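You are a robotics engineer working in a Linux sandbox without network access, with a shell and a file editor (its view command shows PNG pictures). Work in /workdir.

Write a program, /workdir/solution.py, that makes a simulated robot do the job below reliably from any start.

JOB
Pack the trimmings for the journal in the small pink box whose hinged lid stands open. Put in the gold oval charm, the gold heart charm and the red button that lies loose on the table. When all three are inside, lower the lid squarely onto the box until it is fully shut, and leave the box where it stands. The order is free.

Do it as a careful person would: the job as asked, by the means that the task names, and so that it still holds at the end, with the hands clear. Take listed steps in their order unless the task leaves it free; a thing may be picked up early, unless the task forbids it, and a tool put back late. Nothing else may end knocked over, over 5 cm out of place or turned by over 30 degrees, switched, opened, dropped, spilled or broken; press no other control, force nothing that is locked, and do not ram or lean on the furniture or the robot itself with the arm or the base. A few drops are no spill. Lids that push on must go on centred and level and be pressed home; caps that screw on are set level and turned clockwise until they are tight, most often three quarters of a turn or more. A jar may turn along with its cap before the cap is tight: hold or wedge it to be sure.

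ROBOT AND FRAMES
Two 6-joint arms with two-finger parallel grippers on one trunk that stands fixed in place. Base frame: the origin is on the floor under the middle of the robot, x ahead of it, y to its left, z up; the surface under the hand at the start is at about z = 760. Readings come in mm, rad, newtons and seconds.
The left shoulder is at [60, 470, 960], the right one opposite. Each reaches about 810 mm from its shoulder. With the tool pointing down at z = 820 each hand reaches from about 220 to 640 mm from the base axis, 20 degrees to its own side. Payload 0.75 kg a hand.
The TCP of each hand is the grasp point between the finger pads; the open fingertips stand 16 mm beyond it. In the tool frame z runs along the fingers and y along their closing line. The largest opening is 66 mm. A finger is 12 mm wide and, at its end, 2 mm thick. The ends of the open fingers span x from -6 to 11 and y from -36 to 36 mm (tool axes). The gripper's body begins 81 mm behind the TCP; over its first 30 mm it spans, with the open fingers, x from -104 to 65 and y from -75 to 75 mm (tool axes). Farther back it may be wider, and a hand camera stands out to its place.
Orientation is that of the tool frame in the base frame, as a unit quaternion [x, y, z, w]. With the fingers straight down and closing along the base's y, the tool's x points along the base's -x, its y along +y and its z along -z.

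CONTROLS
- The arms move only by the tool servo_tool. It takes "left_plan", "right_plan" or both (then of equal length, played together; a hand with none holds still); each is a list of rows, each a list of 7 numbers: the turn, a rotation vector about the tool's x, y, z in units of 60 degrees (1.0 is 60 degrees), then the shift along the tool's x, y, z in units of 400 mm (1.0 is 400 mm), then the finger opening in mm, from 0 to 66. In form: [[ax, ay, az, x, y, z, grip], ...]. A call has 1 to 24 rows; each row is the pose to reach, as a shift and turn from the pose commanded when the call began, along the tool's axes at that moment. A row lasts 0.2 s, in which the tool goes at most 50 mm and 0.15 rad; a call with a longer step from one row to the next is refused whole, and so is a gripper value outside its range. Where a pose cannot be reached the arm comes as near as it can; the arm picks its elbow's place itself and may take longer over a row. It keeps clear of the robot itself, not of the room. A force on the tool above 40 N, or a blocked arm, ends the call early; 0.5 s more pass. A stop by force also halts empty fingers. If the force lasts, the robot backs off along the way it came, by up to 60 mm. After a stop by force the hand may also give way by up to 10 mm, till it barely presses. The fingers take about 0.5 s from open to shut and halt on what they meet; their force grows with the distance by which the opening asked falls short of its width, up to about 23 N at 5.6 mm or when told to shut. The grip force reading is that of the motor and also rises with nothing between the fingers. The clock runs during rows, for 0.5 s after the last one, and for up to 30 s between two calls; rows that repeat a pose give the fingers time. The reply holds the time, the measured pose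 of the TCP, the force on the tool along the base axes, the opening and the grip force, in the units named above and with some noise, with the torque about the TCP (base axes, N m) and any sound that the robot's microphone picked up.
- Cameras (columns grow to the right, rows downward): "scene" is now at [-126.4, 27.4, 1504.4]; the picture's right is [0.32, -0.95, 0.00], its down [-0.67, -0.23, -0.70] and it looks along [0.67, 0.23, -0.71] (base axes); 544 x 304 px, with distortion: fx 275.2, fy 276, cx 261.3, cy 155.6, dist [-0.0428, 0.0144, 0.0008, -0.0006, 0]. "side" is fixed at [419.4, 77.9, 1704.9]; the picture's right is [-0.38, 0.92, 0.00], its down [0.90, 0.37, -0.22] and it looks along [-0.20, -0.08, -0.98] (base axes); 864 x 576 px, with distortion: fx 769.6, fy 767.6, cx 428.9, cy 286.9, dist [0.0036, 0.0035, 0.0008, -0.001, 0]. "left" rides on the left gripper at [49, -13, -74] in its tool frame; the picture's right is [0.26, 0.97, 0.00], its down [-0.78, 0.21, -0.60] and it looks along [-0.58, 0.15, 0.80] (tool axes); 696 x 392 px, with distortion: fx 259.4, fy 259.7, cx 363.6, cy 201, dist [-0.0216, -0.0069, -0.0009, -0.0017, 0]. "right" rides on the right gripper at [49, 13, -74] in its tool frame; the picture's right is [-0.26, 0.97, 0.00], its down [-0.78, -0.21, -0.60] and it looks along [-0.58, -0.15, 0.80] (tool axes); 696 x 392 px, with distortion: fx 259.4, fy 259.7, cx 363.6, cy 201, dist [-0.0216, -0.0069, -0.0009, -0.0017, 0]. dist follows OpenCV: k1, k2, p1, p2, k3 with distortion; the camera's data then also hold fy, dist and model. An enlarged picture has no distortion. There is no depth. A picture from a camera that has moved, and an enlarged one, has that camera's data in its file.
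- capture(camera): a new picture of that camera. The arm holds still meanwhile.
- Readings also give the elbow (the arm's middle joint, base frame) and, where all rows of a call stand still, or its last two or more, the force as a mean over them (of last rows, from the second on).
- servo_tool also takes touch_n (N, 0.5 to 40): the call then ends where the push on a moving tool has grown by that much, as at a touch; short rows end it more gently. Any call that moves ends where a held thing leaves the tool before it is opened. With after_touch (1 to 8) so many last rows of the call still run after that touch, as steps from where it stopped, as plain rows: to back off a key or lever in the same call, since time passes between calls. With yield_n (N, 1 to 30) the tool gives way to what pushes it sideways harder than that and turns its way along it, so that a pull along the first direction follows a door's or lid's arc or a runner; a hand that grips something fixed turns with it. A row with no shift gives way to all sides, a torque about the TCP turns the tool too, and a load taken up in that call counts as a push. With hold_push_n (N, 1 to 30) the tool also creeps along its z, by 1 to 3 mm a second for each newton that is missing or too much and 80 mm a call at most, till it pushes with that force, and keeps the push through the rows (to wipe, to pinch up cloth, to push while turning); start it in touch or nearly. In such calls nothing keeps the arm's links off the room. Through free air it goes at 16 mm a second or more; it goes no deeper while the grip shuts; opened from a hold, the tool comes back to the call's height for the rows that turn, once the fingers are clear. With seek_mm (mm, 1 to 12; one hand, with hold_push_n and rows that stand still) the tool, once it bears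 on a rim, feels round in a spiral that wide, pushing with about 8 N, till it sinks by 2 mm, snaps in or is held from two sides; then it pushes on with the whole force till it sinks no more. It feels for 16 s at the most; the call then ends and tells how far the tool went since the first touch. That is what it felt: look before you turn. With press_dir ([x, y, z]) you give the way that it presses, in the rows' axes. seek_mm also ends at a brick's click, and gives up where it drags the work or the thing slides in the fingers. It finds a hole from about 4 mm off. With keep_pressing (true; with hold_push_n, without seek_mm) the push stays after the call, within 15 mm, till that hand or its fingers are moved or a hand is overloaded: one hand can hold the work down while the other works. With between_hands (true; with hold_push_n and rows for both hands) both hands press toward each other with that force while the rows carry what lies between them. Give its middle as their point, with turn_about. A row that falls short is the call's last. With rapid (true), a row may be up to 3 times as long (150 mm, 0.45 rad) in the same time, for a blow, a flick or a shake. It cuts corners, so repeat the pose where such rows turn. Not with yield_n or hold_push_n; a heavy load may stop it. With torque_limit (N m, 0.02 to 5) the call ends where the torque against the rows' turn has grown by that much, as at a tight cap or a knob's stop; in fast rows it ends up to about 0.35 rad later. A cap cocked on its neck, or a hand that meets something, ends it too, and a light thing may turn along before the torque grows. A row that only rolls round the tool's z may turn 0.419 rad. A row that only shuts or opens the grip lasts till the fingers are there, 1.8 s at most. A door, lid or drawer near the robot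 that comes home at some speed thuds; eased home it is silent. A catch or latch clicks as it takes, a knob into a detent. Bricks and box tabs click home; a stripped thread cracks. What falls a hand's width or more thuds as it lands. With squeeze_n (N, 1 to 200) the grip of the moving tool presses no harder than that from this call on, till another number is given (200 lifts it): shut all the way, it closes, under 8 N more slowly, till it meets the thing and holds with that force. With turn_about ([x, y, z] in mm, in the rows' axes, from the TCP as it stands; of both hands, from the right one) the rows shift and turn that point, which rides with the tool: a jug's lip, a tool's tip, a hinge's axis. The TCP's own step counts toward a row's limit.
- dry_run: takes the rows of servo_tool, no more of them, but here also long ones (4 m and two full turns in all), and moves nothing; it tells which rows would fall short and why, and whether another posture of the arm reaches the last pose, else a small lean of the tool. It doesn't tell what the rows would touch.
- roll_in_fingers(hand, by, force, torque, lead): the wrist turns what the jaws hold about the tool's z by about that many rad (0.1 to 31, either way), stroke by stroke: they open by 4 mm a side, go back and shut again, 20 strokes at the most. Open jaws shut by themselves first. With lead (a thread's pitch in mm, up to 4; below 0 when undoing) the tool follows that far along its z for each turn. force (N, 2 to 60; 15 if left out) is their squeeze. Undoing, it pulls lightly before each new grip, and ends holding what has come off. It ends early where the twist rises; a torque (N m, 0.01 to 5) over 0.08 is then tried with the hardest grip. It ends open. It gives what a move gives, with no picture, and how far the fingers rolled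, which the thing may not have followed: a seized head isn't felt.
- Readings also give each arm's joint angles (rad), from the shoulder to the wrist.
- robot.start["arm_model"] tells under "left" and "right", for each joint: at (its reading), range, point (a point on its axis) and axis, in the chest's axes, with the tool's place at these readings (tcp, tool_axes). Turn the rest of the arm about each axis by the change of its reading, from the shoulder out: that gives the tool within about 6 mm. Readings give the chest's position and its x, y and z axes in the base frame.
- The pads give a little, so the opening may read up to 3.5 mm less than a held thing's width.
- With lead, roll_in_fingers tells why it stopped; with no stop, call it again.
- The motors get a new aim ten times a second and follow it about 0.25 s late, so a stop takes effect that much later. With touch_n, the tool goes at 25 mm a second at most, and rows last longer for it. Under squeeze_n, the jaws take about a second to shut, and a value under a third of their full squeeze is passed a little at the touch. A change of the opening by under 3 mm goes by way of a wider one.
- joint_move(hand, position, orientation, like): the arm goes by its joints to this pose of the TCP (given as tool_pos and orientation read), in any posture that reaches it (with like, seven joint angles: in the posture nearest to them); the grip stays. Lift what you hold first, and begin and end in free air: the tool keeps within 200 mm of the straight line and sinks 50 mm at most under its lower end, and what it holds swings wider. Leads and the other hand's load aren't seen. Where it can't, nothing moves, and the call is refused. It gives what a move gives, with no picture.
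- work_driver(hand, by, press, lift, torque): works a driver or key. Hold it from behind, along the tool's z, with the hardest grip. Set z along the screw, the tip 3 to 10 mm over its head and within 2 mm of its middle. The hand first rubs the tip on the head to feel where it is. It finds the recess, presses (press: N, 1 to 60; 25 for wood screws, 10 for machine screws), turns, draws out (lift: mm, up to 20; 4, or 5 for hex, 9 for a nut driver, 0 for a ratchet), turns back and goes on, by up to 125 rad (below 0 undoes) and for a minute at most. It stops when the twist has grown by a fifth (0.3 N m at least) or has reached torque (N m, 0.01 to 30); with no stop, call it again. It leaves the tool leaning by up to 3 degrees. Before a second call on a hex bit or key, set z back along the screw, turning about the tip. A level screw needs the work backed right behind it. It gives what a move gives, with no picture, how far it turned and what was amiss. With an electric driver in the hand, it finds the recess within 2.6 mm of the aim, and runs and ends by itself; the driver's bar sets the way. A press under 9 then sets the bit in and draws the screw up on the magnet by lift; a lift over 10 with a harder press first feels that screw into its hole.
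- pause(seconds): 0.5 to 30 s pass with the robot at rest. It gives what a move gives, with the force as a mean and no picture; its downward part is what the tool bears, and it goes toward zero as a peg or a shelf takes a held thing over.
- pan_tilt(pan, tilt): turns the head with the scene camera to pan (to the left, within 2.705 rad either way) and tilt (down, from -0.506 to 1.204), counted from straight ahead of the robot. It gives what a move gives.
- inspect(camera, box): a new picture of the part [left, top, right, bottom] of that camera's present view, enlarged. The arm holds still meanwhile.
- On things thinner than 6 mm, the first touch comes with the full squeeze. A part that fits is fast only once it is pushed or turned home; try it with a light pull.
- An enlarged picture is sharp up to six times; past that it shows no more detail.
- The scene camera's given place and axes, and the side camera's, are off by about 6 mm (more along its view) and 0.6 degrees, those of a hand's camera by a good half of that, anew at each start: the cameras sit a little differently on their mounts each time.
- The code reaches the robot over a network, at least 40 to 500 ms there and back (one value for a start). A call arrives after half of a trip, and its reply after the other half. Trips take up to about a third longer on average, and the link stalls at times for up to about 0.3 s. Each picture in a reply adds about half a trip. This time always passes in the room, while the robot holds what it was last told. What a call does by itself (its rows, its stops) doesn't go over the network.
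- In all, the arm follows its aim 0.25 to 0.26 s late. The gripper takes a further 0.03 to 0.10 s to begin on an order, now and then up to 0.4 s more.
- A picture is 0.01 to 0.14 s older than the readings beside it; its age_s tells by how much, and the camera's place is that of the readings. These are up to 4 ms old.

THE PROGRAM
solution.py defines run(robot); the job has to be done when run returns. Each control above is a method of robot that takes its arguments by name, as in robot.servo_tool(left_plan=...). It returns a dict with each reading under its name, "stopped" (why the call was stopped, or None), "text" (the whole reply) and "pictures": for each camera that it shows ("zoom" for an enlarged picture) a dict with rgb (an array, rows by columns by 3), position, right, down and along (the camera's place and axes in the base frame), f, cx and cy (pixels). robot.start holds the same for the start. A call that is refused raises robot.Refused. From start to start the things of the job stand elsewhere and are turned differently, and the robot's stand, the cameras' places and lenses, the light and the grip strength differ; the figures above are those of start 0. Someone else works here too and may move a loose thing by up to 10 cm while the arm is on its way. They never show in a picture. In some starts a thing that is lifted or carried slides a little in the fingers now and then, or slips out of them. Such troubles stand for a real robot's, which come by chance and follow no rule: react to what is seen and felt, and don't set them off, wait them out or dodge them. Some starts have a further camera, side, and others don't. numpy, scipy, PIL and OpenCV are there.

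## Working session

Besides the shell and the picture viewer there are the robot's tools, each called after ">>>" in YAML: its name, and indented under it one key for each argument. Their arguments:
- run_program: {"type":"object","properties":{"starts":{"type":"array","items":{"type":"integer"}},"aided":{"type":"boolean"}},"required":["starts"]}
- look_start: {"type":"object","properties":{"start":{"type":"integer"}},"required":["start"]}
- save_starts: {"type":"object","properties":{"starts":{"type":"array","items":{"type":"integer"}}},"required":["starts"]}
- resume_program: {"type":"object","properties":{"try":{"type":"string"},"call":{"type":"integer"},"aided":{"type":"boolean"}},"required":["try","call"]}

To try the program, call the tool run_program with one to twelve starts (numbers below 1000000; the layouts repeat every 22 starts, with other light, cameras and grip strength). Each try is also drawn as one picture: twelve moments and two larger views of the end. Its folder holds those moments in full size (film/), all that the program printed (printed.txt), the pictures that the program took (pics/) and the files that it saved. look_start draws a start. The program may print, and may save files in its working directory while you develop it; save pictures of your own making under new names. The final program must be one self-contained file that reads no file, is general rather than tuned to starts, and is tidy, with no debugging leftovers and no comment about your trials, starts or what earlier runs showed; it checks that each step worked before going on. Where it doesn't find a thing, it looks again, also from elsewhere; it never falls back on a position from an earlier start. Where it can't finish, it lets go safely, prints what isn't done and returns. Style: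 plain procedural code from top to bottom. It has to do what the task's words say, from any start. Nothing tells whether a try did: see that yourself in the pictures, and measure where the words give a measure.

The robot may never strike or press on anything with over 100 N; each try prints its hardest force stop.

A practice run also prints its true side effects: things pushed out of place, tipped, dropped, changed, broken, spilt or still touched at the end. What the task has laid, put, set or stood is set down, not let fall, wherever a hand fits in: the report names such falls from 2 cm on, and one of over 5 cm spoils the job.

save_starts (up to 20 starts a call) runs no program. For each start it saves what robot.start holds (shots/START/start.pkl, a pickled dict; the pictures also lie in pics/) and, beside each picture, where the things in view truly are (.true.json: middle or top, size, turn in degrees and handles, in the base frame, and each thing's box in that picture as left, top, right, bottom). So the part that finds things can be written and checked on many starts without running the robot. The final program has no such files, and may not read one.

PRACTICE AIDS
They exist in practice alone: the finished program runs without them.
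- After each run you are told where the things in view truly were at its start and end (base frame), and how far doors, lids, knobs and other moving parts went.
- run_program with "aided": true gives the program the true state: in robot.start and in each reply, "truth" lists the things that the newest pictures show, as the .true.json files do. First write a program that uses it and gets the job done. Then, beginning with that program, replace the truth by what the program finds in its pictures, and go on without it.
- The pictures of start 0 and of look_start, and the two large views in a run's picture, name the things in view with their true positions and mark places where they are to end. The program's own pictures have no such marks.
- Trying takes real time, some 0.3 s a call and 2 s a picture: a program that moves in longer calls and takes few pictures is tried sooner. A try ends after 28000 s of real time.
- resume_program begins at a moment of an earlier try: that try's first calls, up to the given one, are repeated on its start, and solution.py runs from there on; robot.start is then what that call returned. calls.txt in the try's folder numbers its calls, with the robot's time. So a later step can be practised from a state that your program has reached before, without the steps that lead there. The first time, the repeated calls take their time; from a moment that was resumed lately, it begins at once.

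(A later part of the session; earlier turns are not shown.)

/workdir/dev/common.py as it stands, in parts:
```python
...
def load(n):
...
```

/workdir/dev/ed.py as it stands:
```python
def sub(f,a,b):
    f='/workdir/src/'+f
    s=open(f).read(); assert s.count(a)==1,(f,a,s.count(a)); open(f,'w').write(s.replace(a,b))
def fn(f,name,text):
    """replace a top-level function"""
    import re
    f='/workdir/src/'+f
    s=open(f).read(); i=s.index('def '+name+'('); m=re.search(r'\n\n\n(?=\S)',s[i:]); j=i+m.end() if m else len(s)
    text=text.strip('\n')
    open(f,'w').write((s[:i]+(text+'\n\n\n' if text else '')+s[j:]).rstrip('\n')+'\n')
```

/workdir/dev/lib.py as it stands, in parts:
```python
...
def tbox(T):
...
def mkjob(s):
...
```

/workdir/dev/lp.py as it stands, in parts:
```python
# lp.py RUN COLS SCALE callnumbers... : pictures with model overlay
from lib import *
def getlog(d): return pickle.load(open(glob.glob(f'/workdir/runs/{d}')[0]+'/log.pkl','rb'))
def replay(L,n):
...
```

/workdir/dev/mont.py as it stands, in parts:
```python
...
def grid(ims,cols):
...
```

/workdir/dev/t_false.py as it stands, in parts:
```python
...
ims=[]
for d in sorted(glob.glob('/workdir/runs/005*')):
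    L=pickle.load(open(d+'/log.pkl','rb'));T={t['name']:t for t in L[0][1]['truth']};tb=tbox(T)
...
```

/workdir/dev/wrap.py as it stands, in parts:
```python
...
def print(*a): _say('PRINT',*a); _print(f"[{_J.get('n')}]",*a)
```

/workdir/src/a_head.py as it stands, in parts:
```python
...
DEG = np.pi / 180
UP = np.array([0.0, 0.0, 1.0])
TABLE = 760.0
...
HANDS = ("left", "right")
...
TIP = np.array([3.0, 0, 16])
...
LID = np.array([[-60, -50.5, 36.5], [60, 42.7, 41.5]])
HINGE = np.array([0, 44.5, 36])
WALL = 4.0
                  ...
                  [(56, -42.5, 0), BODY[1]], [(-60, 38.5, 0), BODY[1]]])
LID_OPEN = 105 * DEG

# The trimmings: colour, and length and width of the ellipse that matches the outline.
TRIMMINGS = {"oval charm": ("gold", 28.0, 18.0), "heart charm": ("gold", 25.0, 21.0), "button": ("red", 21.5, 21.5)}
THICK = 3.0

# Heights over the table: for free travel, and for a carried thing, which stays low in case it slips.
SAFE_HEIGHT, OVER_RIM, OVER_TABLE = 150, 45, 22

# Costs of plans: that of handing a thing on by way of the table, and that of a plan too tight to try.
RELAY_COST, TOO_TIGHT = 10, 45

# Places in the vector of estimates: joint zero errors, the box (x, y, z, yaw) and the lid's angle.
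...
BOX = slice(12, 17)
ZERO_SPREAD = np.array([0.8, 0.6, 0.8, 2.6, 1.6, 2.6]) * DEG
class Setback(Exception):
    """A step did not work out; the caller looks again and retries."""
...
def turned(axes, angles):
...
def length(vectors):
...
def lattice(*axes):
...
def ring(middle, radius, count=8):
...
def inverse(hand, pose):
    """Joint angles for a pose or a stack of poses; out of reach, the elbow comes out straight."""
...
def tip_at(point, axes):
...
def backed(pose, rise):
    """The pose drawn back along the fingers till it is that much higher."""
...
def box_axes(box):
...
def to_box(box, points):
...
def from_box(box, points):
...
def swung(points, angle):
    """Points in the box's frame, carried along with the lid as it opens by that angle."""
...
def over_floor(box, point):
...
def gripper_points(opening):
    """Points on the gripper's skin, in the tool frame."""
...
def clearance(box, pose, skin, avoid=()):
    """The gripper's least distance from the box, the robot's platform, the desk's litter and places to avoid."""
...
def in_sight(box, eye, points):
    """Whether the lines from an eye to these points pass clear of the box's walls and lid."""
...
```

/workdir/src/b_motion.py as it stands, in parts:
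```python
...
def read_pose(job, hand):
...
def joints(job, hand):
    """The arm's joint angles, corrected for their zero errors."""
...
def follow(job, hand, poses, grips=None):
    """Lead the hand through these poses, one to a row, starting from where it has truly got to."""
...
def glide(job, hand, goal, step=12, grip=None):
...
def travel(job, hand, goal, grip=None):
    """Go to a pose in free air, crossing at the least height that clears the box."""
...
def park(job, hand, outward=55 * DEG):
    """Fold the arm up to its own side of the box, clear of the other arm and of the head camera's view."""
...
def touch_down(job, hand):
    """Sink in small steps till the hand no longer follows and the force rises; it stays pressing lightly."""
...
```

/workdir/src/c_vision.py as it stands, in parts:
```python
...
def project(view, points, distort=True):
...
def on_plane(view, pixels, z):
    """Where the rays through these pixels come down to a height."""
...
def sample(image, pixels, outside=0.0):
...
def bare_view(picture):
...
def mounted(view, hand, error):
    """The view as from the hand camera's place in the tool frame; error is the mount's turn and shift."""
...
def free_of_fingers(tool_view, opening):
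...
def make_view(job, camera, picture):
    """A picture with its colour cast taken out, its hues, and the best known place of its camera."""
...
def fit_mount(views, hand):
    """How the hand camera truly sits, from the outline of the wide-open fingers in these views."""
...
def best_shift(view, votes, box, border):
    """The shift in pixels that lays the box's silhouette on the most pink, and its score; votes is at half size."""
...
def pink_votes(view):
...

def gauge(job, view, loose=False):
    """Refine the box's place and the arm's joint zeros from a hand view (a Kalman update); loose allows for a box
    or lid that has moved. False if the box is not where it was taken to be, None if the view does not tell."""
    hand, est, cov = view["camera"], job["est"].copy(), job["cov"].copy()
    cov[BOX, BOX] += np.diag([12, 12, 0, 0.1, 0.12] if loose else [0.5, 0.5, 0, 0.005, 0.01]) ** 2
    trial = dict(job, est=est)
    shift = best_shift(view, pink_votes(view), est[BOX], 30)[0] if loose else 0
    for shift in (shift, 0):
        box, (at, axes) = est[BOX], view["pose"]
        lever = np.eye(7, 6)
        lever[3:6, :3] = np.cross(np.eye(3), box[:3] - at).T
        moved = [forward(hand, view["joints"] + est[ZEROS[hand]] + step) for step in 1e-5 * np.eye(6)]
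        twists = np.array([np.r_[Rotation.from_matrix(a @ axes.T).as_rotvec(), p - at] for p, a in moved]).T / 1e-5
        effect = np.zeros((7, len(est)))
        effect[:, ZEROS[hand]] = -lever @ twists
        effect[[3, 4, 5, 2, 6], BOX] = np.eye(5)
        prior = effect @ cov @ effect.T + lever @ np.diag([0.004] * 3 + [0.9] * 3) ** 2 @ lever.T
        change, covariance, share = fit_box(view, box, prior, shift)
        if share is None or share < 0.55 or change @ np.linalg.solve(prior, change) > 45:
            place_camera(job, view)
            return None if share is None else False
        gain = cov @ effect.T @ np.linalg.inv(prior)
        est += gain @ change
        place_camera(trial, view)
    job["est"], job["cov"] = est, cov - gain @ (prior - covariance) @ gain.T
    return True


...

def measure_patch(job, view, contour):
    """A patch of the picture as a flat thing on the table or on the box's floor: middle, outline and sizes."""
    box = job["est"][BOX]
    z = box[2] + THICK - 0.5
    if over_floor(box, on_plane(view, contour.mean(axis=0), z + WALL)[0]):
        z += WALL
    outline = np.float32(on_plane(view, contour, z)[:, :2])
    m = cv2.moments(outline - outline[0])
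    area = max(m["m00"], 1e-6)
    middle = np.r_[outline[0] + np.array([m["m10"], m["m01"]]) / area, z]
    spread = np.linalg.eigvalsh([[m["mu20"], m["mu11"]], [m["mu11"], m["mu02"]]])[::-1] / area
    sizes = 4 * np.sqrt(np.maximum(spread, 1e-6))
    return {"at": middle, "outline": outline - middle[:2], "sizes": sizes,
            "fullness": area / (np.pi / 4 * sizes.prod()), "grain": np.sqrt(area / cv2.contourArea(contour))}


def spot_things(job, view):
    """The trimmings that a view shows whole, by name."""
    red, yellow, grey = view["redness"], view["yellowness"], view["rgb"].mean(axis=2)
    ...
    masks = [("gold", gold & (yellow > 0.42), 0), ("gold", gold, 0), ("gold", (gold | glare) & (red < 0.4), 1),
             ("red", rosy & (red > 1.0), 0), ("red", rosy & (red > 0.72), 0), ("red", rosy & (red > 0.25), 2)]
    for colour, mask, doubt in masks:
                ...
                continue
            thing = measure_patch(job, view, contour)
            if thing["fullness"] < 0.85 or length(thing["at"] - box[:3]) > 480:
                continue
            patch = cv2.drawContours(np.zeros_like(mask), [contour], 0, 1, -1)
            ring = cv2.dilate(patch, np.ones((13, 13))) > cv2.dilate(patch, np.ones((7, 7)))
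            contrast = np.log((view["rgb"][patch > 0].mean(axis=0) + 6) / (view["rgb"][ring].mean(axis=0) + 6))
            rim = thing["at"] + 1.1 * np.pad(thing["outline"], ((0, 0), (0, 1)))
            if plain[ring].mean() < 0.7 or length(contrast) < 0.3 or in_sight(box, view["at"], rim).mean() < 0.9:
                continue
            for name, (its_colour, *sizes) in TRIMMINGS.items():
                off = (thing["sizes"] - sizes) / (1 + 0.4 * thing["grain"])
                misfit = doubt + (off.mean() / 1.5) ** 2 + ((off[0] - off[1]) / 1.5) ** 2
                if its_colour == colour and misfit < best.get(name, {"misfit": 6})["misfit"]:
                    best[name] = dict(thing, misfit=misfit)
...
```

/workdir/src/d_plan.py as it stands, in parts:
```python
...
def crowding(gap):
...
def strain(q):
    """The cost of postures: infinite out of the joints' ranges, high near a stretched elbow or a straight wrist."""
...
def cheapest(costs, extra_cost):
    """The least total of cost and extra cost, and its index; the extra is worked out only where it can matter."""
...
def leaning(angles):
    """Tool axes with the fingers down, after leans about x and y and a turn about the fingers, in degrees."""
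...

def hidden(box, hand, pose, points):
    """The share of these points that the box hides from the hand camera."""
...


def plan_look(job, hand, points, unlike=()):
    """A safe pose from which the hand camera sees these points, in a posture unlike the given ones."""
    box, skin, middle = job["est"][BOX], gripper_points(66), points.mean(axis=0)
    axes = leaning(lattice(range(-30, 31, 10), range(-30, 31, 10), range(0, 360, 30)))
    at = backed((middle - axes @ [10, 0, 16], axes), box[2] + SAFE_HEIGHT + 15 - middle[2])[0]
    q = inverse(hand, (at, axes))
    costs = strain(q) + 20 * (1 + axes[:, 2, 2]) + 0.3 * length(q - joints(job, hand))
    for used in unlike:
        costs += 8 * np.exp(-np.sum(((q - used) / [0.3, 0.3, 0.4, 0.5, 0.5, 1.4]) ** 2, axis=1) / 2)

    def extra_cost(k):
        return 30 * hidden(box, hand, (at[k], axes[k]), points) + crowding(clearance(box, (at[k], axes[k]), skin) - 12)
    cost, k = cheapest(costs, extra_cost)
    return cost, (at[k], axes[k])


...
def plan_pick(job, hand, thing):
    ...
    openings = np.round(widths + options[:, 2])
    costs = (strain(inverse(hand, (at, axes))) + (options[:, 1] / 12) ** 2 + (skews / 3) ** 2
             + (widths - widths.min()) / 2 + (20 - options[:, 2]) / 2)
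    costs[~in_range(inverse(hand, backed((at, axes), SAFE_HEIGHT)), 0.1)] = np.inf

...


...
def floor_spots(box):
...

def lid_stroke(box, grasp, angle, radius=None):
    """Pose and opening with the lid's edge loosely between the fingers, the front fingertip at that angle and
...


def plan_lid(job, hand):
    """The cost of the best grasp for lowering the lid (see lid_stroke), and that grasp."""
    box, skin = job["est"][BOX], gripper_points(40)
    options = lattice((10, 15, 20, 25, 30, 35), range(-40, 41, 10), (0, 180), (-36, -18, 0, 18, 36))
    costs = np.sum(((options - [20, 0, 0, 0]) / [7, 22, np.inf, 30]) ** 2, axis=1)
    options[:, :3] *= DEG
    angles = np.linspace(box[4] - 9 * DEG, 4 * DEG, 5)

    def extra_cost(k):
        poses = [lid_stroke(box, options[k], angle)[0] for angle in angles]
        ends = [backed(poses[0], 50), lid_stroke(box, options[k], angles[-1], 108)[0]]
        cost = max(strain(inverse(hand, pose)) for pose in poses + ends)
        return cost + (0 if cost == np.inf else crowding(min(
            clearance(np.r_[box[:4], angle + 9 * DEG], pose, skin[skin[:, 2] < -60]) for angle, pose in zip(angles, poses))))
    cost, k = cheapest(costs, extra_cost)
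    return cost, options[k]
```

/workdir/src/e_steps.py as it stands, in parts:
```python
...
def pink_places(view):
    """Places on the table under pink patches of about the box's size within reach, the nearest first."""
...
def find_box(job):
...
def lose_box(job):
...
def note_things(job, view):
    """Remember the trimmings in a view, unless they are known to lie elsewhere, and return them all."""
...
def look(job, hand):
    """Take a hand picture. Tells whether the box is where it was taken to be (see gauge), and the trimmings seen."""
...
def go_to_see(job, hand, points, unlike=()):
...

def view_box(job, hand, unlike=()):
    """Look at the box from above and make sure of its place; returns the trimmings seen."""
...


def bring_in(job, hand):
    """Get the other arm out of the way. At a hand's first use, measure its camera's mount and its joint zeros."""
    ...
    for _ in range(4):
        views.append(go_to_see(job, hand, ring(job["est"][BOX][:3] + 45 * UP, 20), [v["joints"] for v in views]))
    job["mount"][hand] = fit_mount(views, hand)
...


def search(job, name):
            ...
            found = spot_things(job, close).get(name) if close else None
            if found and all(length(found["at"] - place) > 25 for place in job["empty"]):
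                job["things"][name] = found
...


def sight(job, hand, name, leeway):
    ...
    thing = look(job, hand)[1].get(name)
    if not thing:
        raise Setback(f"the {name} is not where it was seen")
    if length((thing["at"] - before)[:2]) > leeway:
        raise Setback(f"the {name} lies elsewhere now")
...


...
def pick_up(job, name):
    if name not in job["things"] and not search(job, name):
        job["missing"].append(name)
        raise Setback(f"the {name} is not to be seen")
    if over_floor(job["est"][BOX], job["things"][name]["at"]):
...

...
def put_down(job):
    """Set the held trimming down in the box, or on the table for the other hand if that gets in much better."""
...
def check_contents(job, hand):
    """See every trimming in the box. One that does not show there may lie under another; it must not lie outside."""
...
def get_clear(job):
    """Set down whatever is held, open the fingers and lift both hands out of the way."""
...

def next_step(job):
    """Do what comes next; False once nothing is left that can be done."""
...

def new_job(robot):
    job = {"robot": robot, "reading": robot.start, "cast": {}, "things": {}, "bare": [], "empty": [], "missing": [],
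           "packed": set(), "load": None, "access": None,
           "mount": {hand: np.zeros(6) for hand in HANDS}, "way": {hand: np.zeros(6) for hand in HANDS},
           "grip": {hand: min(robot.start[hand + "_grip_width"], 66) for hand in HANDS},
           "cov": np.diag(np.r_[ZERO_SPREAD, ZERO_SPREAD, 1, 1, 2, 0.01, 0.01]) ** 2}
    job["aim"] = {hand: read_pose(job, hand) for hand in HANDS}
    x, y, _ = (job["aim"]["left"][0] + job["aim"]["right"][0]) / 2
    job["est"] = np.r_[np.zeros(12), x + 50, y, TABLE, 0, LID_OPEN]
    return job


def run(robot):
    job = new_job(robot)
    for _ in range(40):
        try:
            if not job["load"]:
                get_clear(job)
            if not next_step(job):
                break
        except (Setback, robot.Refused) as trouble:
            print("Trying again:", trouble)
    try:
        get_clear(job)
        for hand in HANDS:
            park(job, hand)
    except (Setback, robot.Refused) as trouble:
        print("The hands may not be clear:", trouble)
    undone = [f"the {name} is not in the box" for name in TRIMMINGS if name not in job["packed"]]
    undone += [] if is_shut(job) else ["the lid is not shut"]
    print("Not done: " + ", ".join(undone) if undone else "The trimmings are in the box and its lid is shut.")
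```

```bash
cd /workdir/dev; python - <<'E'
from lp import *
for d in ('006_start7','006_start0'):
  L=getlog(d)
  for n,(k,w,r,st) in enumerate(L):
    if 'heard' in r: print(d,n,w,r['heard'])
print([(x[0],x[2]['taken']) for x in L if 'taken' in x[2]][:2])
E
python lp.py 006_start0 3 0.8 21-29 35 42 127 130
```

```text
006_start7 129 lower_lid thud
[('capture', ''), ('capture', '')]
```

View /workdir/dev/m.png

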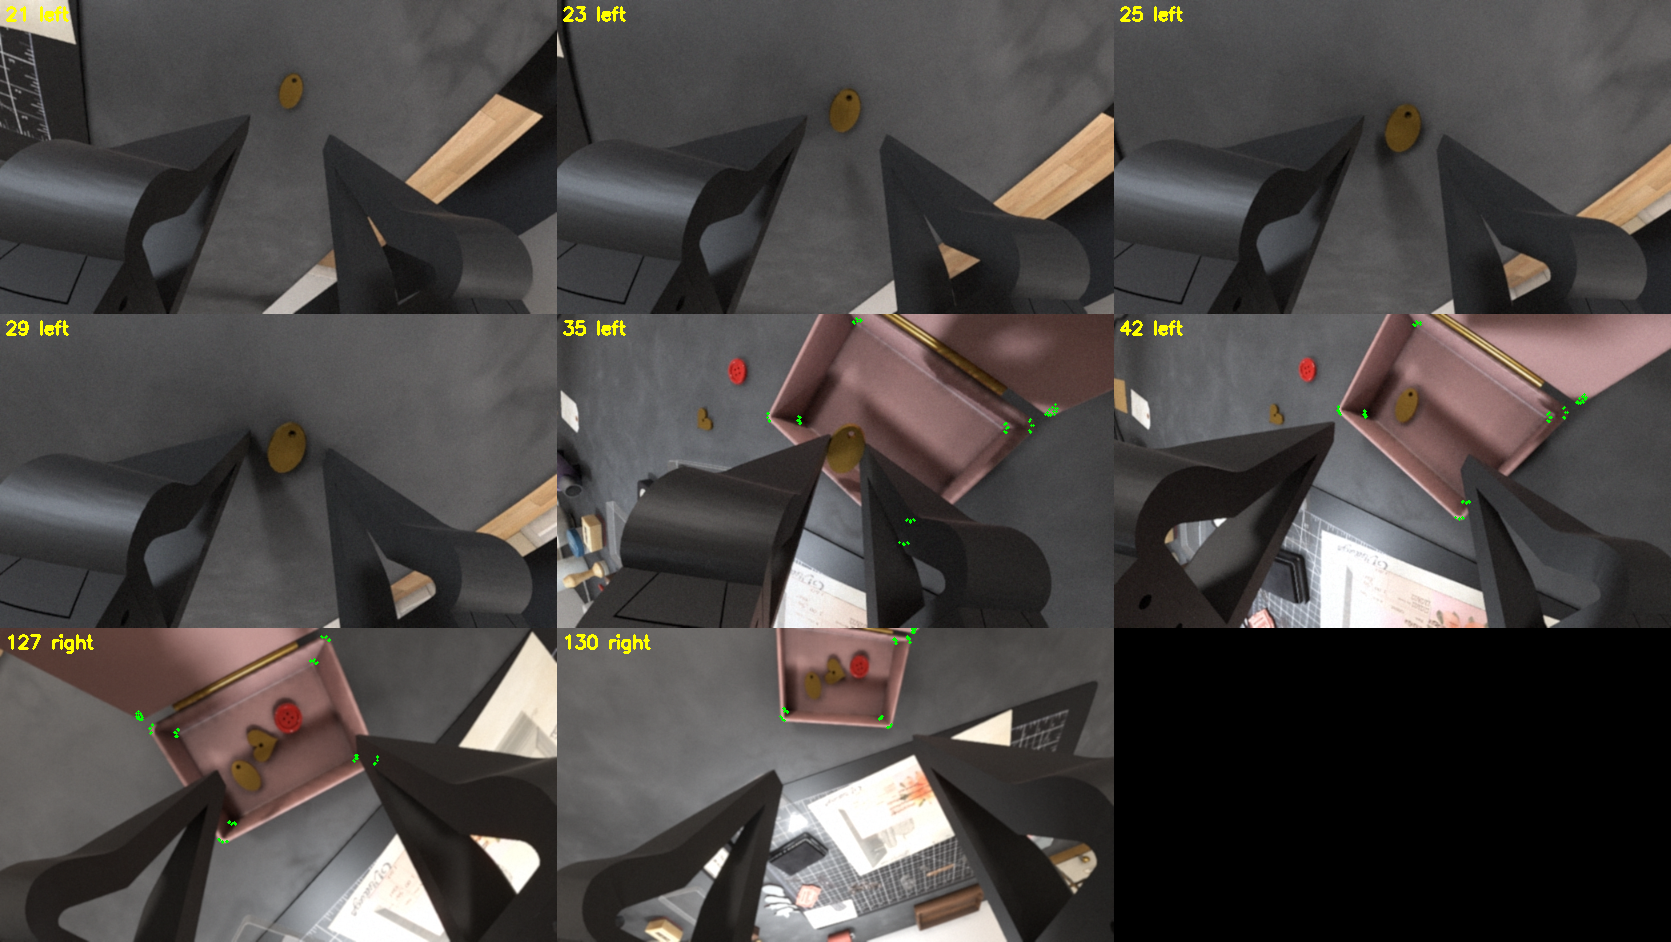

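```bash
cd /workdir/dev; python - <<'E'
from ed import *
fn('c_vision.py','measure_patch','''
def measure_patch(job, view, contour):
    """A patch of the picture as a flat thing on the table or on the box's floor: its middle and outline, the sizes of
    the matching ellipse, how much the outline waves about that, and the size of a pixel there."""
    box = job["est"][BOX]
    z = box[2] + THICK - 0.5
    if over_floor(box, on_plane(view, contour.mean(axis=0), z + WALL)[0]):
        z += WALL
    outline = np.float32(on_plane(view, contour, z)[:, :2])
    m = cv2.moments(outline - outline[0])
    area = max(m["m00"], 1e-6)
    middle = outline[0] + np.array([m["m10"], m["m01"]]) / area
    spread, axes = np.linalg.eigh([[m["mu20"], m["mu11"]], [m["mu11"], m["mu02"]]])
    sizes = 4 * np.sqrt(np.maximum(spread / area, 1e-6))
    grain = np.sqrt(area / cv2.contourArea(contour))
    return {"at": np.r_[middle, z], "outline": outline - middle, "sizes": sizes[::-1] + grain, "grain": grain,
            "waviness": length(2 * (outline - middle) @ axes / sizes).std()}
''')
sub('c_vision.py','thing["fullness"] < 0.85','thing["waviness"] > 0.22')
sub('c_vision.py','''            ring = cv2.dilate''','''            around = cv2.dilate''')
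sub('c_vision.py','''view["rgb"][ring]''','''view["rgb"][around]''')
sub('c_vision.py','''plain[ring]''','''plain[around]''')
E
cat > t_shape.py <<'E'
from lp import *
import matplotlib; matplotlib.use('Agg'); import matplotlib.pyplot as plt
R=[]
def rec(S,T,job):
    for n,t in S.items():
        tb=tbox(T);d={k:length((t['at']-from_box(job['est'][BOX],to_box(tb,np.array(T[k]['centre']))))[:2]) for k in TRIMMINGS};k=min(d,key=d.get)
        R.append((list(TRIMMINGS).index(k) if d[k]<15 else 3,t['grain'],*t['sizes'],t['waviness']))
for d in sorted(glob.glob('/workdir/runs/005*')):
    L=pickle.load(open(d+'/log.pkl','rb'));T={t['name']:t for t in L[0][1]['truth']};tb=tbox(T)
    job=mkjob(L[0][1]);job['est'][BOX]=tb
    for h in HANDS:
        P=[r['pictures'][h] for t,r,c in L if h in r.get('pictures',{}) and c[h][2]>60]
        job['mount'][h]=fit_mount([bare_view(p) for p in P[:6]],h);make_view(job,h,P[0])
        for i,p in enumerate(P[2:]):
            v=make_view(job,h,p);gauge(job,v,i==0);rec(spot_things(job,v),T,job)
for d in ('006_start0','006_start7','006_start12'):
    L=getlog(d);T={}
    for n,x in enumerate(L[:150]):
        T.update({t['name']:t for t in x[2].get('truth') or []})
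        if n>16 and x[0] in('capture','inspect'):
            job,v,p=replay(L,n)
            if v['camera'] not in HANDS or job['mount'][v['camera']].any(): rec(spot_things(job,v),T,job)
R=np.array(R);f,a=plt.subplots(1,3,figsize=(15,5))
for k,c in enumerate('bgrk'):
    r=R[R[:,0]==k]
    for j in range(3): a[j].plot(r[:,1],r[:,2+j],c+'.');a[j].grid(True)
plt.tight_layout();plt.savefig('m.png')
E
python t_shape.py
```

```text
Traceback (most recent call last):
  File "/workdir/dev/t_shape.py", line 2, in <module>
    import matplotlib; matplotlib.use('Agg'); import matplotlib.pyplot as plt
    ^^^^^^^^^^^^^^^^^
ModuleNotFoundError: No module named 'matplotlib'
```

View /workdir/dev/m.png

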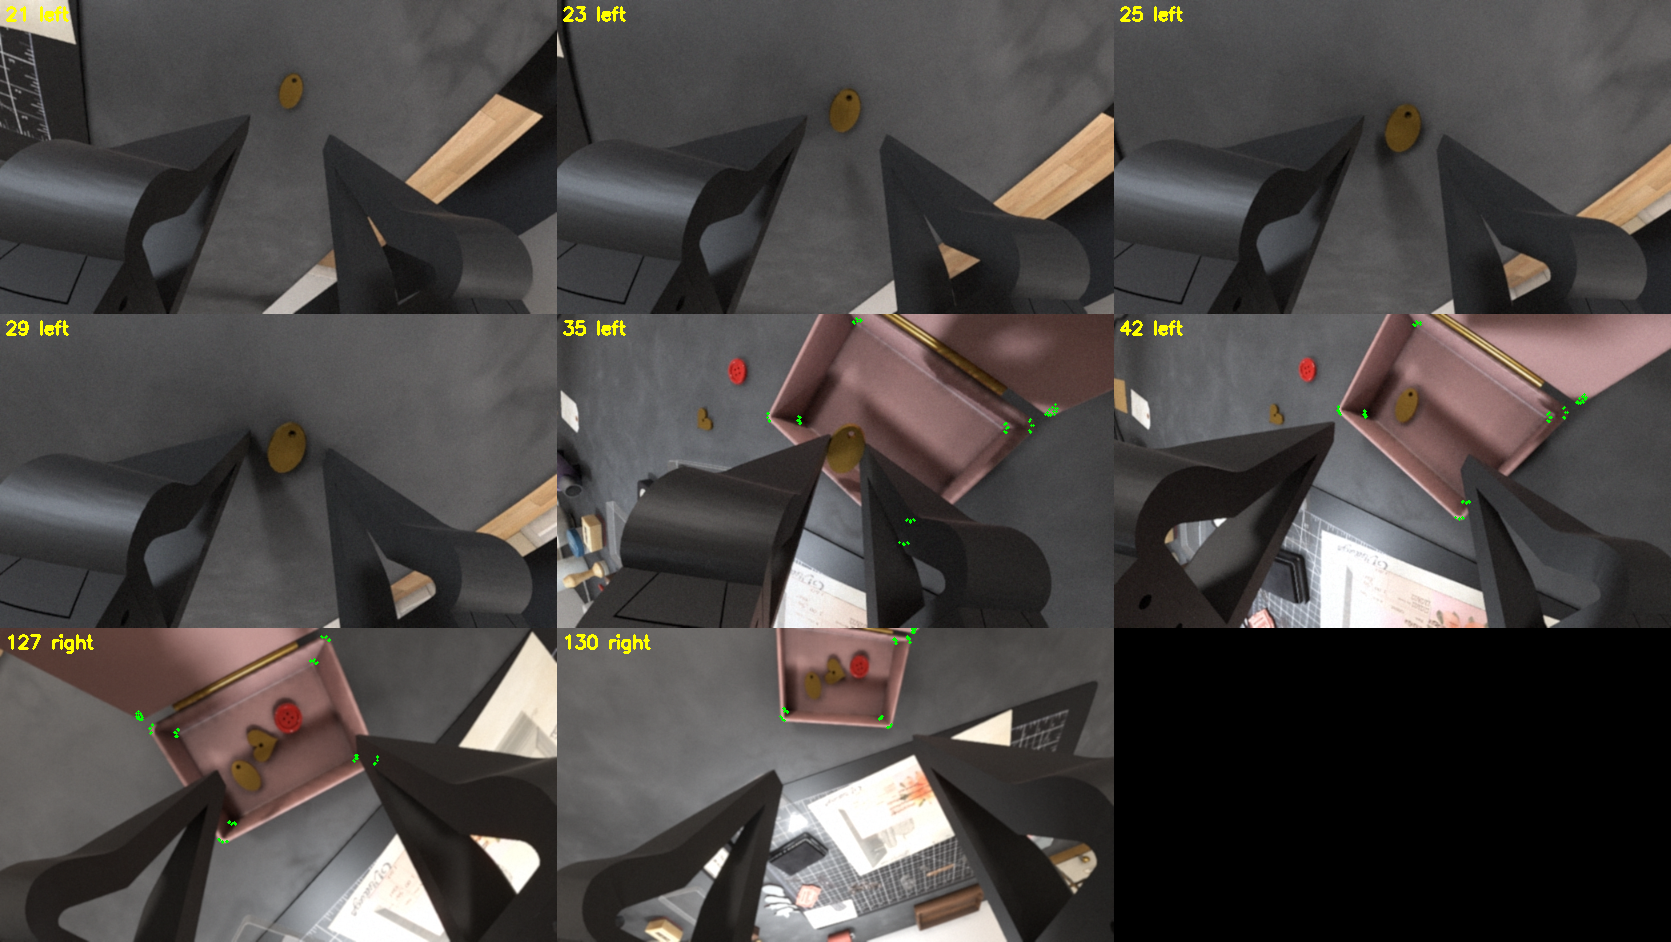

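```bash
cd /workdir/dev; python - <<'E'
s=open('t_shape.py').read()
s=s.replace("import matplotlib; matplotlib.use('Agg'); import matplotlib.pyplot as plt\n","")
s=s[:s.index('R=np.array(R)')]+'''R=np.array(R)
for k in range(4):
    for lo,hi in ((0,.7),(.7,1.2),(1.2,9)):
        r=R[(R[:,0]==k)&(R[:,1]>=lo)&(R[:,1]<hi)]
        if len(r): print(k,lo,len(r),*[np.percentile(r[:,2+j]*(100 if j==2 else 1),[0,10,50,90,100]).round(1) for j in range(3)])
'''
open('t_shape.py','w').write(s)
E
python t_shape.py; python lp.py 006_start0 3 0.8 63-67
```

```text
0 0 35 [26.9 27.  27.1 28.5 28.9] [16.8 17.7 19.4 20.6 20.7] [1.2 1.3 2.  2.2 2.3]
0 0.7 60 [26.4 26.8 27.7 28.8 29.4] [14.  17.7 18.5 19.1 19.7] [1.9 2.1 2.5 3.2 8. ]
0 1.2 36 [23.7 25.7 27.2 29.9 31.1] [15.5 16.2 18.6 19.9 20.8] [3.  3.5 4.4 6.6 9.3]
1 0 20 [24.5 24.7 25.1 25.4 26.2] [17.2 19.4 19.9 20.8 21.2] [12.8 14.1 14.7 15.5 15.9]
1 0.7 23 [23.3 24.4 25.4 26.3 26.9] [18.  18.9 20.  21.4 21.8] [12.2 12.8 13.7 15.9 20. ]
1 1.2 53 [22.5 24.  25.5 26.6 27.4] [17.7 19.2 20.4 21.7 23.1] [10.7 11.6 13.3 15.1 16.6]
2 0 15 [21.3 21.3 21.7 22.3 22.7] [20.3 20.5 20.9 21.5 21.6] [1.2 1.2 2.2 3.8 8.6]
2 0.7 46 [20.5 21.1 21.6 23.1 24.9] [18.3 19.7 20.4 21.7 22.9] [2.2 2.7 4.1 6.  7.8]
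2 1.2 56 [18.  20.8 21.6 22.1 23.9] [15.6 18.7 19.5 20.5 22.5] [ 3.2  3.8  5.6  7.4 10.4]
3 0.7 2 [24.8 25.5 28.4 31.3 32. ] [15.6 16.  17.9 19.8 20.3] [11.9 12.  12.4 12.7 12.8]
3 1.2 4 [21.7 22.  24.3 27.6 28.3] [13.2 14.  16.3 18.  18.5] [ 3.9  6.7 14.8 19.8 21.3]
```

View /workdir/dev/m.png

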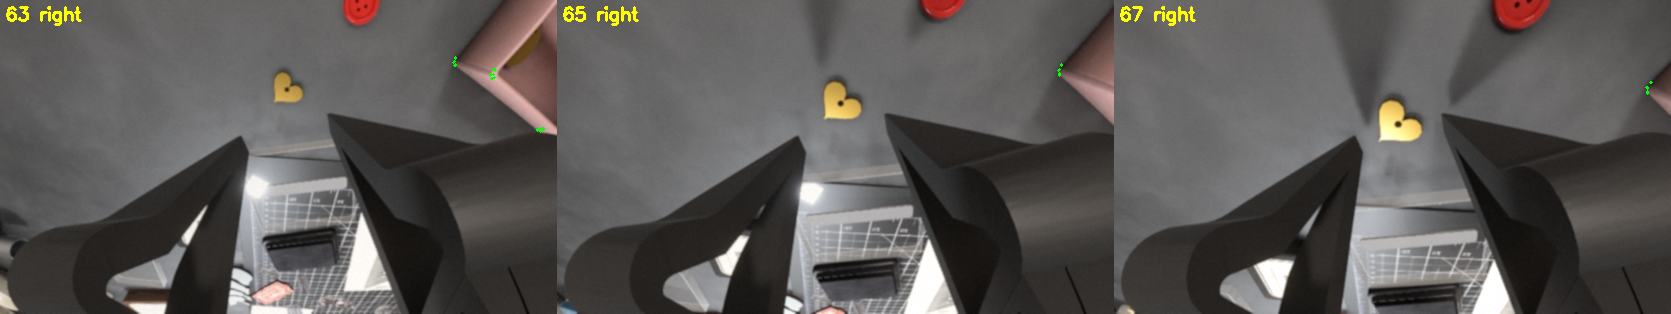

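```bash
cd /workdir/dev; python - <<'E'
from ed import *
sub('a_head.py','''# The trimmings: colour, and length and width of the ellipse that matches the outline.
TRIMMINGS = {"oval charm": ("gold", 28.0, 18.0), "heart charm": ("gold", 25.0, 21.0), "button": ("red", 21.5, 21.5)}''',
'''# The trimmings: colour, length and width of the ellipse that matches the outline, and the outline's waviness.
TRIMMINGS = {"oval charm": ("gold", (27.7, 18.5), 0.01), "heart charm": ("gold", (25.3, 20.2), 0.135),
             "button": ("red", (21.7, 20.8), 0.02)}''')
sub('c_vision.py','''            for name, (its_colour, *sizes) in TRIMMINGS.items():
                off = (thing["sizes"] - sizes) / (1 + 0.4 * thing["grain"])
                misfit = doubt + (off.mean() / 1.5) ** 2 + ((off[0] - off[1]) / 1.5) ** 2
''','''            for name, (its_colour, sizes, waviness) in TRIMMINGS.items():
                misfit = (doubt + np.sum(((thing["sizes"] - sizes) / (1.8 + 0.6 * thing["grain"])) ** 2)
                          + ((thing["waviness"] - np.hypot(waviness, 0.03 * thing["grain"])) / 0.03) ** 2)
''')
sub('c_vision.py','''def gauge(''','''def lid_angle(view, box):
    """The angle of the lid, roughly, at which the box's silhouette best covers the pink in a view."""
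    votes = pink_votes(view)
    return max(np.linspace(0, LID_OPEN, 15), key=lambda angle: (
        best_shift(view, votes, np.r_[box[:4], angle], 8)[1] - 30 * abs(angle - box[4])))


def gauge(''')
fn('d_plan.py','hidden','''
def likeness(q, postures):
    """How much postures are like the given ones: about 1 for each that is the same."""
    spread = np.array([0.3, 0.3, 0.4, 0.5, 0.5, 1.2])
    return sum(np.exp(-np.sum(((q - posture) / spread) ** 2, axis=-1) / 2) for posture in postures)


def hidden(job, hand, pose, points):
    """The share of these points that the hand camera would not see from a pose."""
    lens = job["lens"][hand]
    free = sample(lens["free"], project(lens, (points - pose[0]) @ pose[1]))
    return 1 - np.mean(free * in_sight(job["est"][BOX], pose[0] + pose[1] @ lens["at"], points))
''')
fn('d_plan.py','plan_look','''
def plan_look(job, hand, points, unlike=()):
    """The cost and pose of a safe view of these points, in a posture unlike the given ones and those that failed."""
    box = job["est"][BOX]
    middle = (points.min(axis=0) + points.max(axis=0)) / 2
    options = lattice(range(-30, 31, 15), range(-30, 31, 15), range(0, 360, 30), (5, -20), (-50, 0, 50), TIP[2:])
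    axes = leaning(options[:, :3])
    at = backed((middle - np.einsum("nij,nj->ni", axes, options[:, 3:]), axes), box[2] + LOOK_HEIGHT - middle[2])[0]
    q = inverse(hand, (at, axes))
    costs = (strain(q) + 15 * (1 + axes[:, 2, 2]) + length(options[:, 3:] - TIP) / 40
             + 0.3 * length(q - joints(job, hand)) + 8 * likeness(q, [*unlike, *job["failed"][hand]]))
    cost, k = cheapest(costs, lambda k: (20 * hidden(job, hand, (at[k], axes[k]), points)
                                         + crowding(clearance(box, (at[k], axes[k]), gripper_points(66)) - 12)))
    return cost, (at[k], axes[k])
''')
sub('a_head.py','''# Heights over the table: for free travel, and for a carried thing, which stays low in case it slips.
SAFE_HEIGHT, OVER_RIM, OVER_TABLE = 150, 45, 22''','''# Heights over the table: for looking, for free travel, and for a carried thing, which stays low in case it slips.
LOOK_HEIGHT, SAFE_HEIGHT, OVER_RIM, OVER_TABLE = 165, 150, 44, 18''')
sub('d_plan.py','''    costs = (strain(inverse(hand, (at, axes))) + (options[:, 1] / 12) ** 2 + (skews / 3) ** 2
''','''    q = inverse(hand, (at, axes))
    costs = (strain(q) + 3 * likeness(q, job["failed"][hand]) + (options[:, 1] / 12) ** 2 + (skews / 3) ** 2
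''')
sub('d_plan.py','hidden(box, hand, pose,','hidden(job, hand, pose,')
fn('d_plan.py','lid_stroke','''
def lid_stages(start_angle, first_lean, last_lean):
    """How the fingers lead the lid down, its edge loosely between them: the back one tips it over, the front one
    bears it down to the rim and then slips out from under the overhang. Each row holds the front fingertip's angle
    and radius about the hinge, the lean of the fingers toward the box's front, and their opening."""
    stages = []
    for angle in np.linspace(start_angle, LID_FALLS, 13):
        lean = np.interp(angle, (LID_FALLS, LID_OPEN), (last_lean, first_lean))
        slant = np.pi / 2 - lean - angle
        slack = np.interp(start_angle - angle, (0, 12 * DEG), (24, 8))
        tips = LID_LENGTH * np.cos(slant) - 17
        sides = (-LID_LENGTH * np.sin(slant), -tips * np.tan(slant))
        front = min(sides) - slack / 2
        stages.append((np.pi / 2 - lean + np.arctan2(front, tips), np.hypot(front, tips), lean,
                       np.ptp(sides) + 5.5 / np.cos(slant) + slack))
    lowest = max(13 - 64 * np.sin(last_lean), -3) / 90
    for angle in np.r_[np.linspace(stages[-1][0], 14 * DEG, 13)[1:], np.linspace(12 * DEG, lowest, 8)]:
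        stages.append((angle, np.interp(angle / DEG, (2, 30), (90.5, 78)), last_lean,
                       np.interp(angle / DEG, (36, 50), (64, 24))))
    stages += [(lowest + max(radius - 96, 0) / 90, radius, last_lean, 64) for radius in (*range(91, 97), 100, 104)]
    return np.array(stages)


def lid_poses(box, stages, side_lean, flip, along):
    """The poses for these stages, with the hand leaning to the side, turned half round or not, and placed along the
    hinge as given."""
    angle, radius, lean, opening = stages.T
    front = np.c_[0 * angle + along, -radius * np.cos(angle), radius * np.sin(angle) + 5 * abs(np.sin(side_lean))]
    middle = HINGE + front + opening[:, None] / 2 * np.c_[0 * lean, np.cos(lean), np.sin(lean)]
    axes = box_axes(box) @ turned("XYZ", lattice(lean, [np.pi + side_lean], [flip]))
    return tip_at(from_box(box, middle), axes)
''')
fn('d_plan.py','plan_lid','''
def plan_lid(job, hand):
    """The cost of the best way to lower the lid, and its settings for lid_stages and lid_poses."""
    box, skin = job["est"][BOX], gripper_points(40)
    body = skin[skin[:, 2] < -60]
    options = lattice((0, 15, 30), range(10, 36, 5), range(-40, 41, 10), (0, 180), (-36, -18, 0, 18, 36))
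    costs = np.sum(((options - [0, 25, 0, 0, 0]) / [25, 7, 22, np.inf, 30]) ** 2, axis=1)
    options[:, :4] *= DEG

    def extra_cost(k):
        stages = lid_stages(box[4], *options[k, :2])
        at, axes = lid_poses(box, stages, *options[k, 2:])
        cost = max(strain(inverse(hand, (at, axes))).max(), strain(inverse(hand, backed((at[0], axes[0]), 50))))
        if cost == np.inf:
            return cost
        return cost + crowding(min(clearance(np.r_[box[:4], stages[j, 0] + 8 * DEG], (at[j], axes[j]), body)
                                   for j in range(0, len(stages), 8)))
    cost, k = cheapest(costs, extra_cost)
    return cost, options[k]
''')
sub('a_head.py','LID_OPEN = 105 * DEG','LID_LENGTH = 95.0\nLID_OPEN, LID_FALLS, LID_SHUT = 105 * DEG, 58 * DEG, 2.5 * DEG')
fn('e_steps.py','view_box','''
def box_marks(box):
    """Points to have in view for a good look at the box: on its floor, beside its rim and beside its lid's edge."""
    corners = np.vstack([lattice((-66, 66), (-50, 40), [38]), swung(lattice((-66, 66), [-56], [38]), box[4])])
    return np.vstack([floor_spots(box), from_box(box, corners)])


def view_box(job, hand, unlike=()):
    """Look at the box from above and make sure of its place and of the lid's angle; returns the trimmings seen."""
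    view = go_to_see(job, hand, box_marks(job["est"][BOX]), unlike)
    angle = lid_angle(view, job["est"][BOX])
    swung_on = abs(angle - job["est"][BOX][4]) > 12 * DEG
    if swung_on:
        job["est"][BOX][4] = angle
    if not (gauge(job, view, loose=swung_on) or gauge(job, view, loose=True)):
        lose_box(job)
    return note_things(job, view)
''')
sub('e_steps.py','ring(job["est"][BOX][:3] + 45 * UP, 20), [v["joints"] for v in views]','box_marks(job["est"][BOX]), [view["joints"] for view in views]')
fn('e_steps.py','lower_lid','''
def lead_lid_down(job, hand, settings):
    for height in (50, 24, 0):
        stages = lid_stages(job["est"][BOX][4], *settings[:2])
        poses = list(zip(*lid_poses(job["est"][BOX], stages, *settings[2:])))
        openings = 4 * np.round(stages[:, 3] / 4)
        if height == 50:
            travel(job, hand, backed(poses[0], height), openings[0])
            look(job, hand)
        else:
            glide(job, hand, backed(poses[0], height), 8)
    for k in range(1, len(poses), 4):
        follow(job, hand, poses[k:k + 4], openings[k:k + 4])


def press_lid(job, hand, settings):
    """Push a lid that has stayed ajar down with the fingertips, till they feel it bear on the box."""
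    box = job["est"][BOX]
    axes = lid_poses(box, lid_stages(LID_OPEN, *settings[:2]), *settings[2:])[1][-1]
    poses = [tip_at(from_box(box, swung(np.array([settings[4], -20, LID[1, 2] + 5]), angle)), axes)
             for angle in np.linspace(box[4] + 15 * DEG, 0, 10)]
    travel(job, hand, poses[0], 4)
    follow(job, hand, poses)
    touch_down(job, hand)


def shut_lid(job):
    cost, settings, hand = min((plan_lid(job, hand) + (hand,) for hand in HANDS), key=lambda plan: plan[0])
    if cost > TOO_TIGHT:
        raise Setback("neither hand reaches the lid")
    bring_in(job, hand)
    if job["est"][BOX][4] > LID_FALLS:
        check_contents(job, hand)
        bring_in(job, hand)
        lead_lid_down(job, hand, settings)
    else:
        press_lid(job, hand, settings)
    view_box(job, hand)
    view_box(job, hand, [joints(job, hand)])
    job["shut"] = abs(job["est"][BOX][4]) < LID_SHUT
    if not job["shut"]:
        raise Setback("the lid is not shut")
''')
fn('e_steps.py','is_shut','')
fn('e_steps.py','next_step','''
def next_task(job, setbacks):
    """The name of the trimming to pack next, or "lid", or None once nothing is left that can be done."""
    if job["load"]:
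        tasks = [job["load"]["name"]]
    else:
        tasks = [name for name in TRIMMINGS if name not in job["packed"]] or ["lid"] * (not job["shut"])
    return min((task for task in tasks if setbacks.count(task) < MOST_SETBACKS),
               key=lambda task: setbacks.count(task) // 3, default=None)


def work_on(job, task):
    if not job["load"]:
        get_clear(job)
    if not job["access"]:
        find_box(job)
    if task == "lid":
        shut_lid(job)
    elif job["est"][BOX][4] < LID_FALLS:
        lose_box(job)
    else:
        for _ in HANDS:
            if not job["load"]:
                pick_up(job, task)
            if job["load"]:
                put_down(job)
            if task in job["packed"]:
                return
        raise Setback(f"the {task} is not in the box yet")
''')
sub('a_head.py','RELAY_COST, TOO_TIGHT = 10, 45','RELAY_COST, TOO_TIGHT = 10, 45\nMOST_SETBACKS = 9')
fn('e_steps.py','new_job','''
def new_job(robot):
    """All that the program knows and keeps track of."""
    job = {"robot": robot, "reading": robot.start, "cast": {}, "things": {}, "bare": [], "empty": [],
           "packed": set(), "load": None, "access": None, "shut": False,
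           "aim": {}, "grip": {}, "way": {}, "mount": {}, "lens": {}, "failed": {}}
    for hand in HANDS:
        job["aim"][hand], job["grip"][hand] = read_pose(job, hand), 66
        job["way"][hand], job["mount"][hand], job["failed"][hand] = np.zeros(6), np.zeros(6), []
        lens = job["lens"][hand] = mounted(bare_view(robot.start["pictures"][hand]), hand, np.zeros(6))
        lens["free"] = cv2.erode(free_of_fingers(lens, 66), np.ones((21, 21)), borderValue=0)
    x, y, _ = (job["aim"]["left"][0] + job["aim"]["right"][0]) / 2
    job["est"] = np.r_[np.zeros(12), x + 50, y, TABLE, 0, LID_OPEN]
    job["cov"] = np.diag(np.r_[ZERO_SPREAD, ZERO_SPREAD, 1, 1, 2, 0.01, 0.01]) ** 2
    return job
''')
fn('e_steps.py','run','''
def run(robot):
    job, setbacks = new_job(robot), []
    while task := next_task(job, setbacks):
        try:
            work_on(job, task)
        except (Setback, robot.Refused) as trouble:
            print("Setback:", trouble)
            setbacks.append(task)
            for hand in HANDS:
                job["failed"][hand].append(joints(job, hand))
    try:
        get_clear(job)
        for hand in HANDS:
            park(job, hand)
    except (Setback, robot.Refused) as trouble:
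        print("The hands may not be clear:", trouble)
    undone = [f"the {name} is not in the box" for name in TRIMMINGS if name not in job["packed"]]
    undone += [] if job["shut"] else ["the lid is not shut"]
    print("Not done: " + ", ".join(undone) if undone else "The trimmings are in the box and its lid is shut.")
''')
sub('e_steps.py','''        job["missing"].append(name)
''','')
sub('e_steps.py','''    if not thing:
''','''    if not thing:
        job["empty"].append(before)
''')
sub('e_steps.py','''all(length(found["at"] - place) > 25 for place in job["empty"])''','''sum(length(found["at"] - empty) < 25 for empty in job["empty"]) < 2''')
E
sed -i "s/if r.get('stopped') or 'reach' in r\['text'\].*/if r.get('stopped') or 'reach' in r['text'] or 'heard' in r: _say('TEXT',r.get('stopped'),r.get('heard'),r['text'][:120].split('\\\\n')[0])/" wrap.py; ./build.sh wrap truth
cat > t_find.py <<'E'
from lib import *
for n in range(40):
    s,T=load(n);job=mkjob(s);tb=tbox(T);o=f'{n:2d}'
    for cam in ('scene','side'):
        p=s['pictures'][cam];v=make_view(job,cam,p);P=pink_places(v)
        o+=f' | {cam} '+' '.join(f'{length(q-tb[:3]):.0f}' for q in P)
    print(o)
E
python t_find.py | paste - - - -
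```

```text
1323 lines
 0 | scene 20 377 | side 21	 1 | scene 39 | side 8	 2 | scene 51 | side 13	 3 | scene 10 | side 27
 4 | scene 18 | side 20	 5 | scene 17 | side 32	 6 | scene 13 | side 26	 7 | scene 51 501 | side 24
 8 | scene 50 | side 30	 9 | scene 26 | side 11	10 | scene 15 | side 30 446	11 | scene 18 | side 27
12 | scene 26 494 | side 20 516	13 | scene 17 | side 27 545	14 | scene 15 | side 17	15 | scene 43 455 | side 18
16 | scene 54 | side 36 411	17 | scene 45 | side 29	18 | scene 44 | side 17	19 | scene 21 | side 26
20 | scene 12 | side 23	21 | scene 21 | side 7 381	22 | scene 11 498 | side 10	23 | scene 57 | side 21
24 | scene 57 | side 27	25 | scene 17 | side 19	26 | scene 17 | side 15	27 | scene 21 | side 26
28 | scene 11 496 400 | side 16	29 | scene 27 | side 20	30 | scene 39 | side 34	31 | scene 19 | side 24
32 | scene 8 | side 18 439	33 | scene 22 517 | side 12 541	34 | scene 28 | side 14	35 | scene 22 521 | side 31
36 | scene 20 | side 18	37 | scene 48 | side 24	38 | scene 50 | side 20	39 | scene 62 | side 20
```

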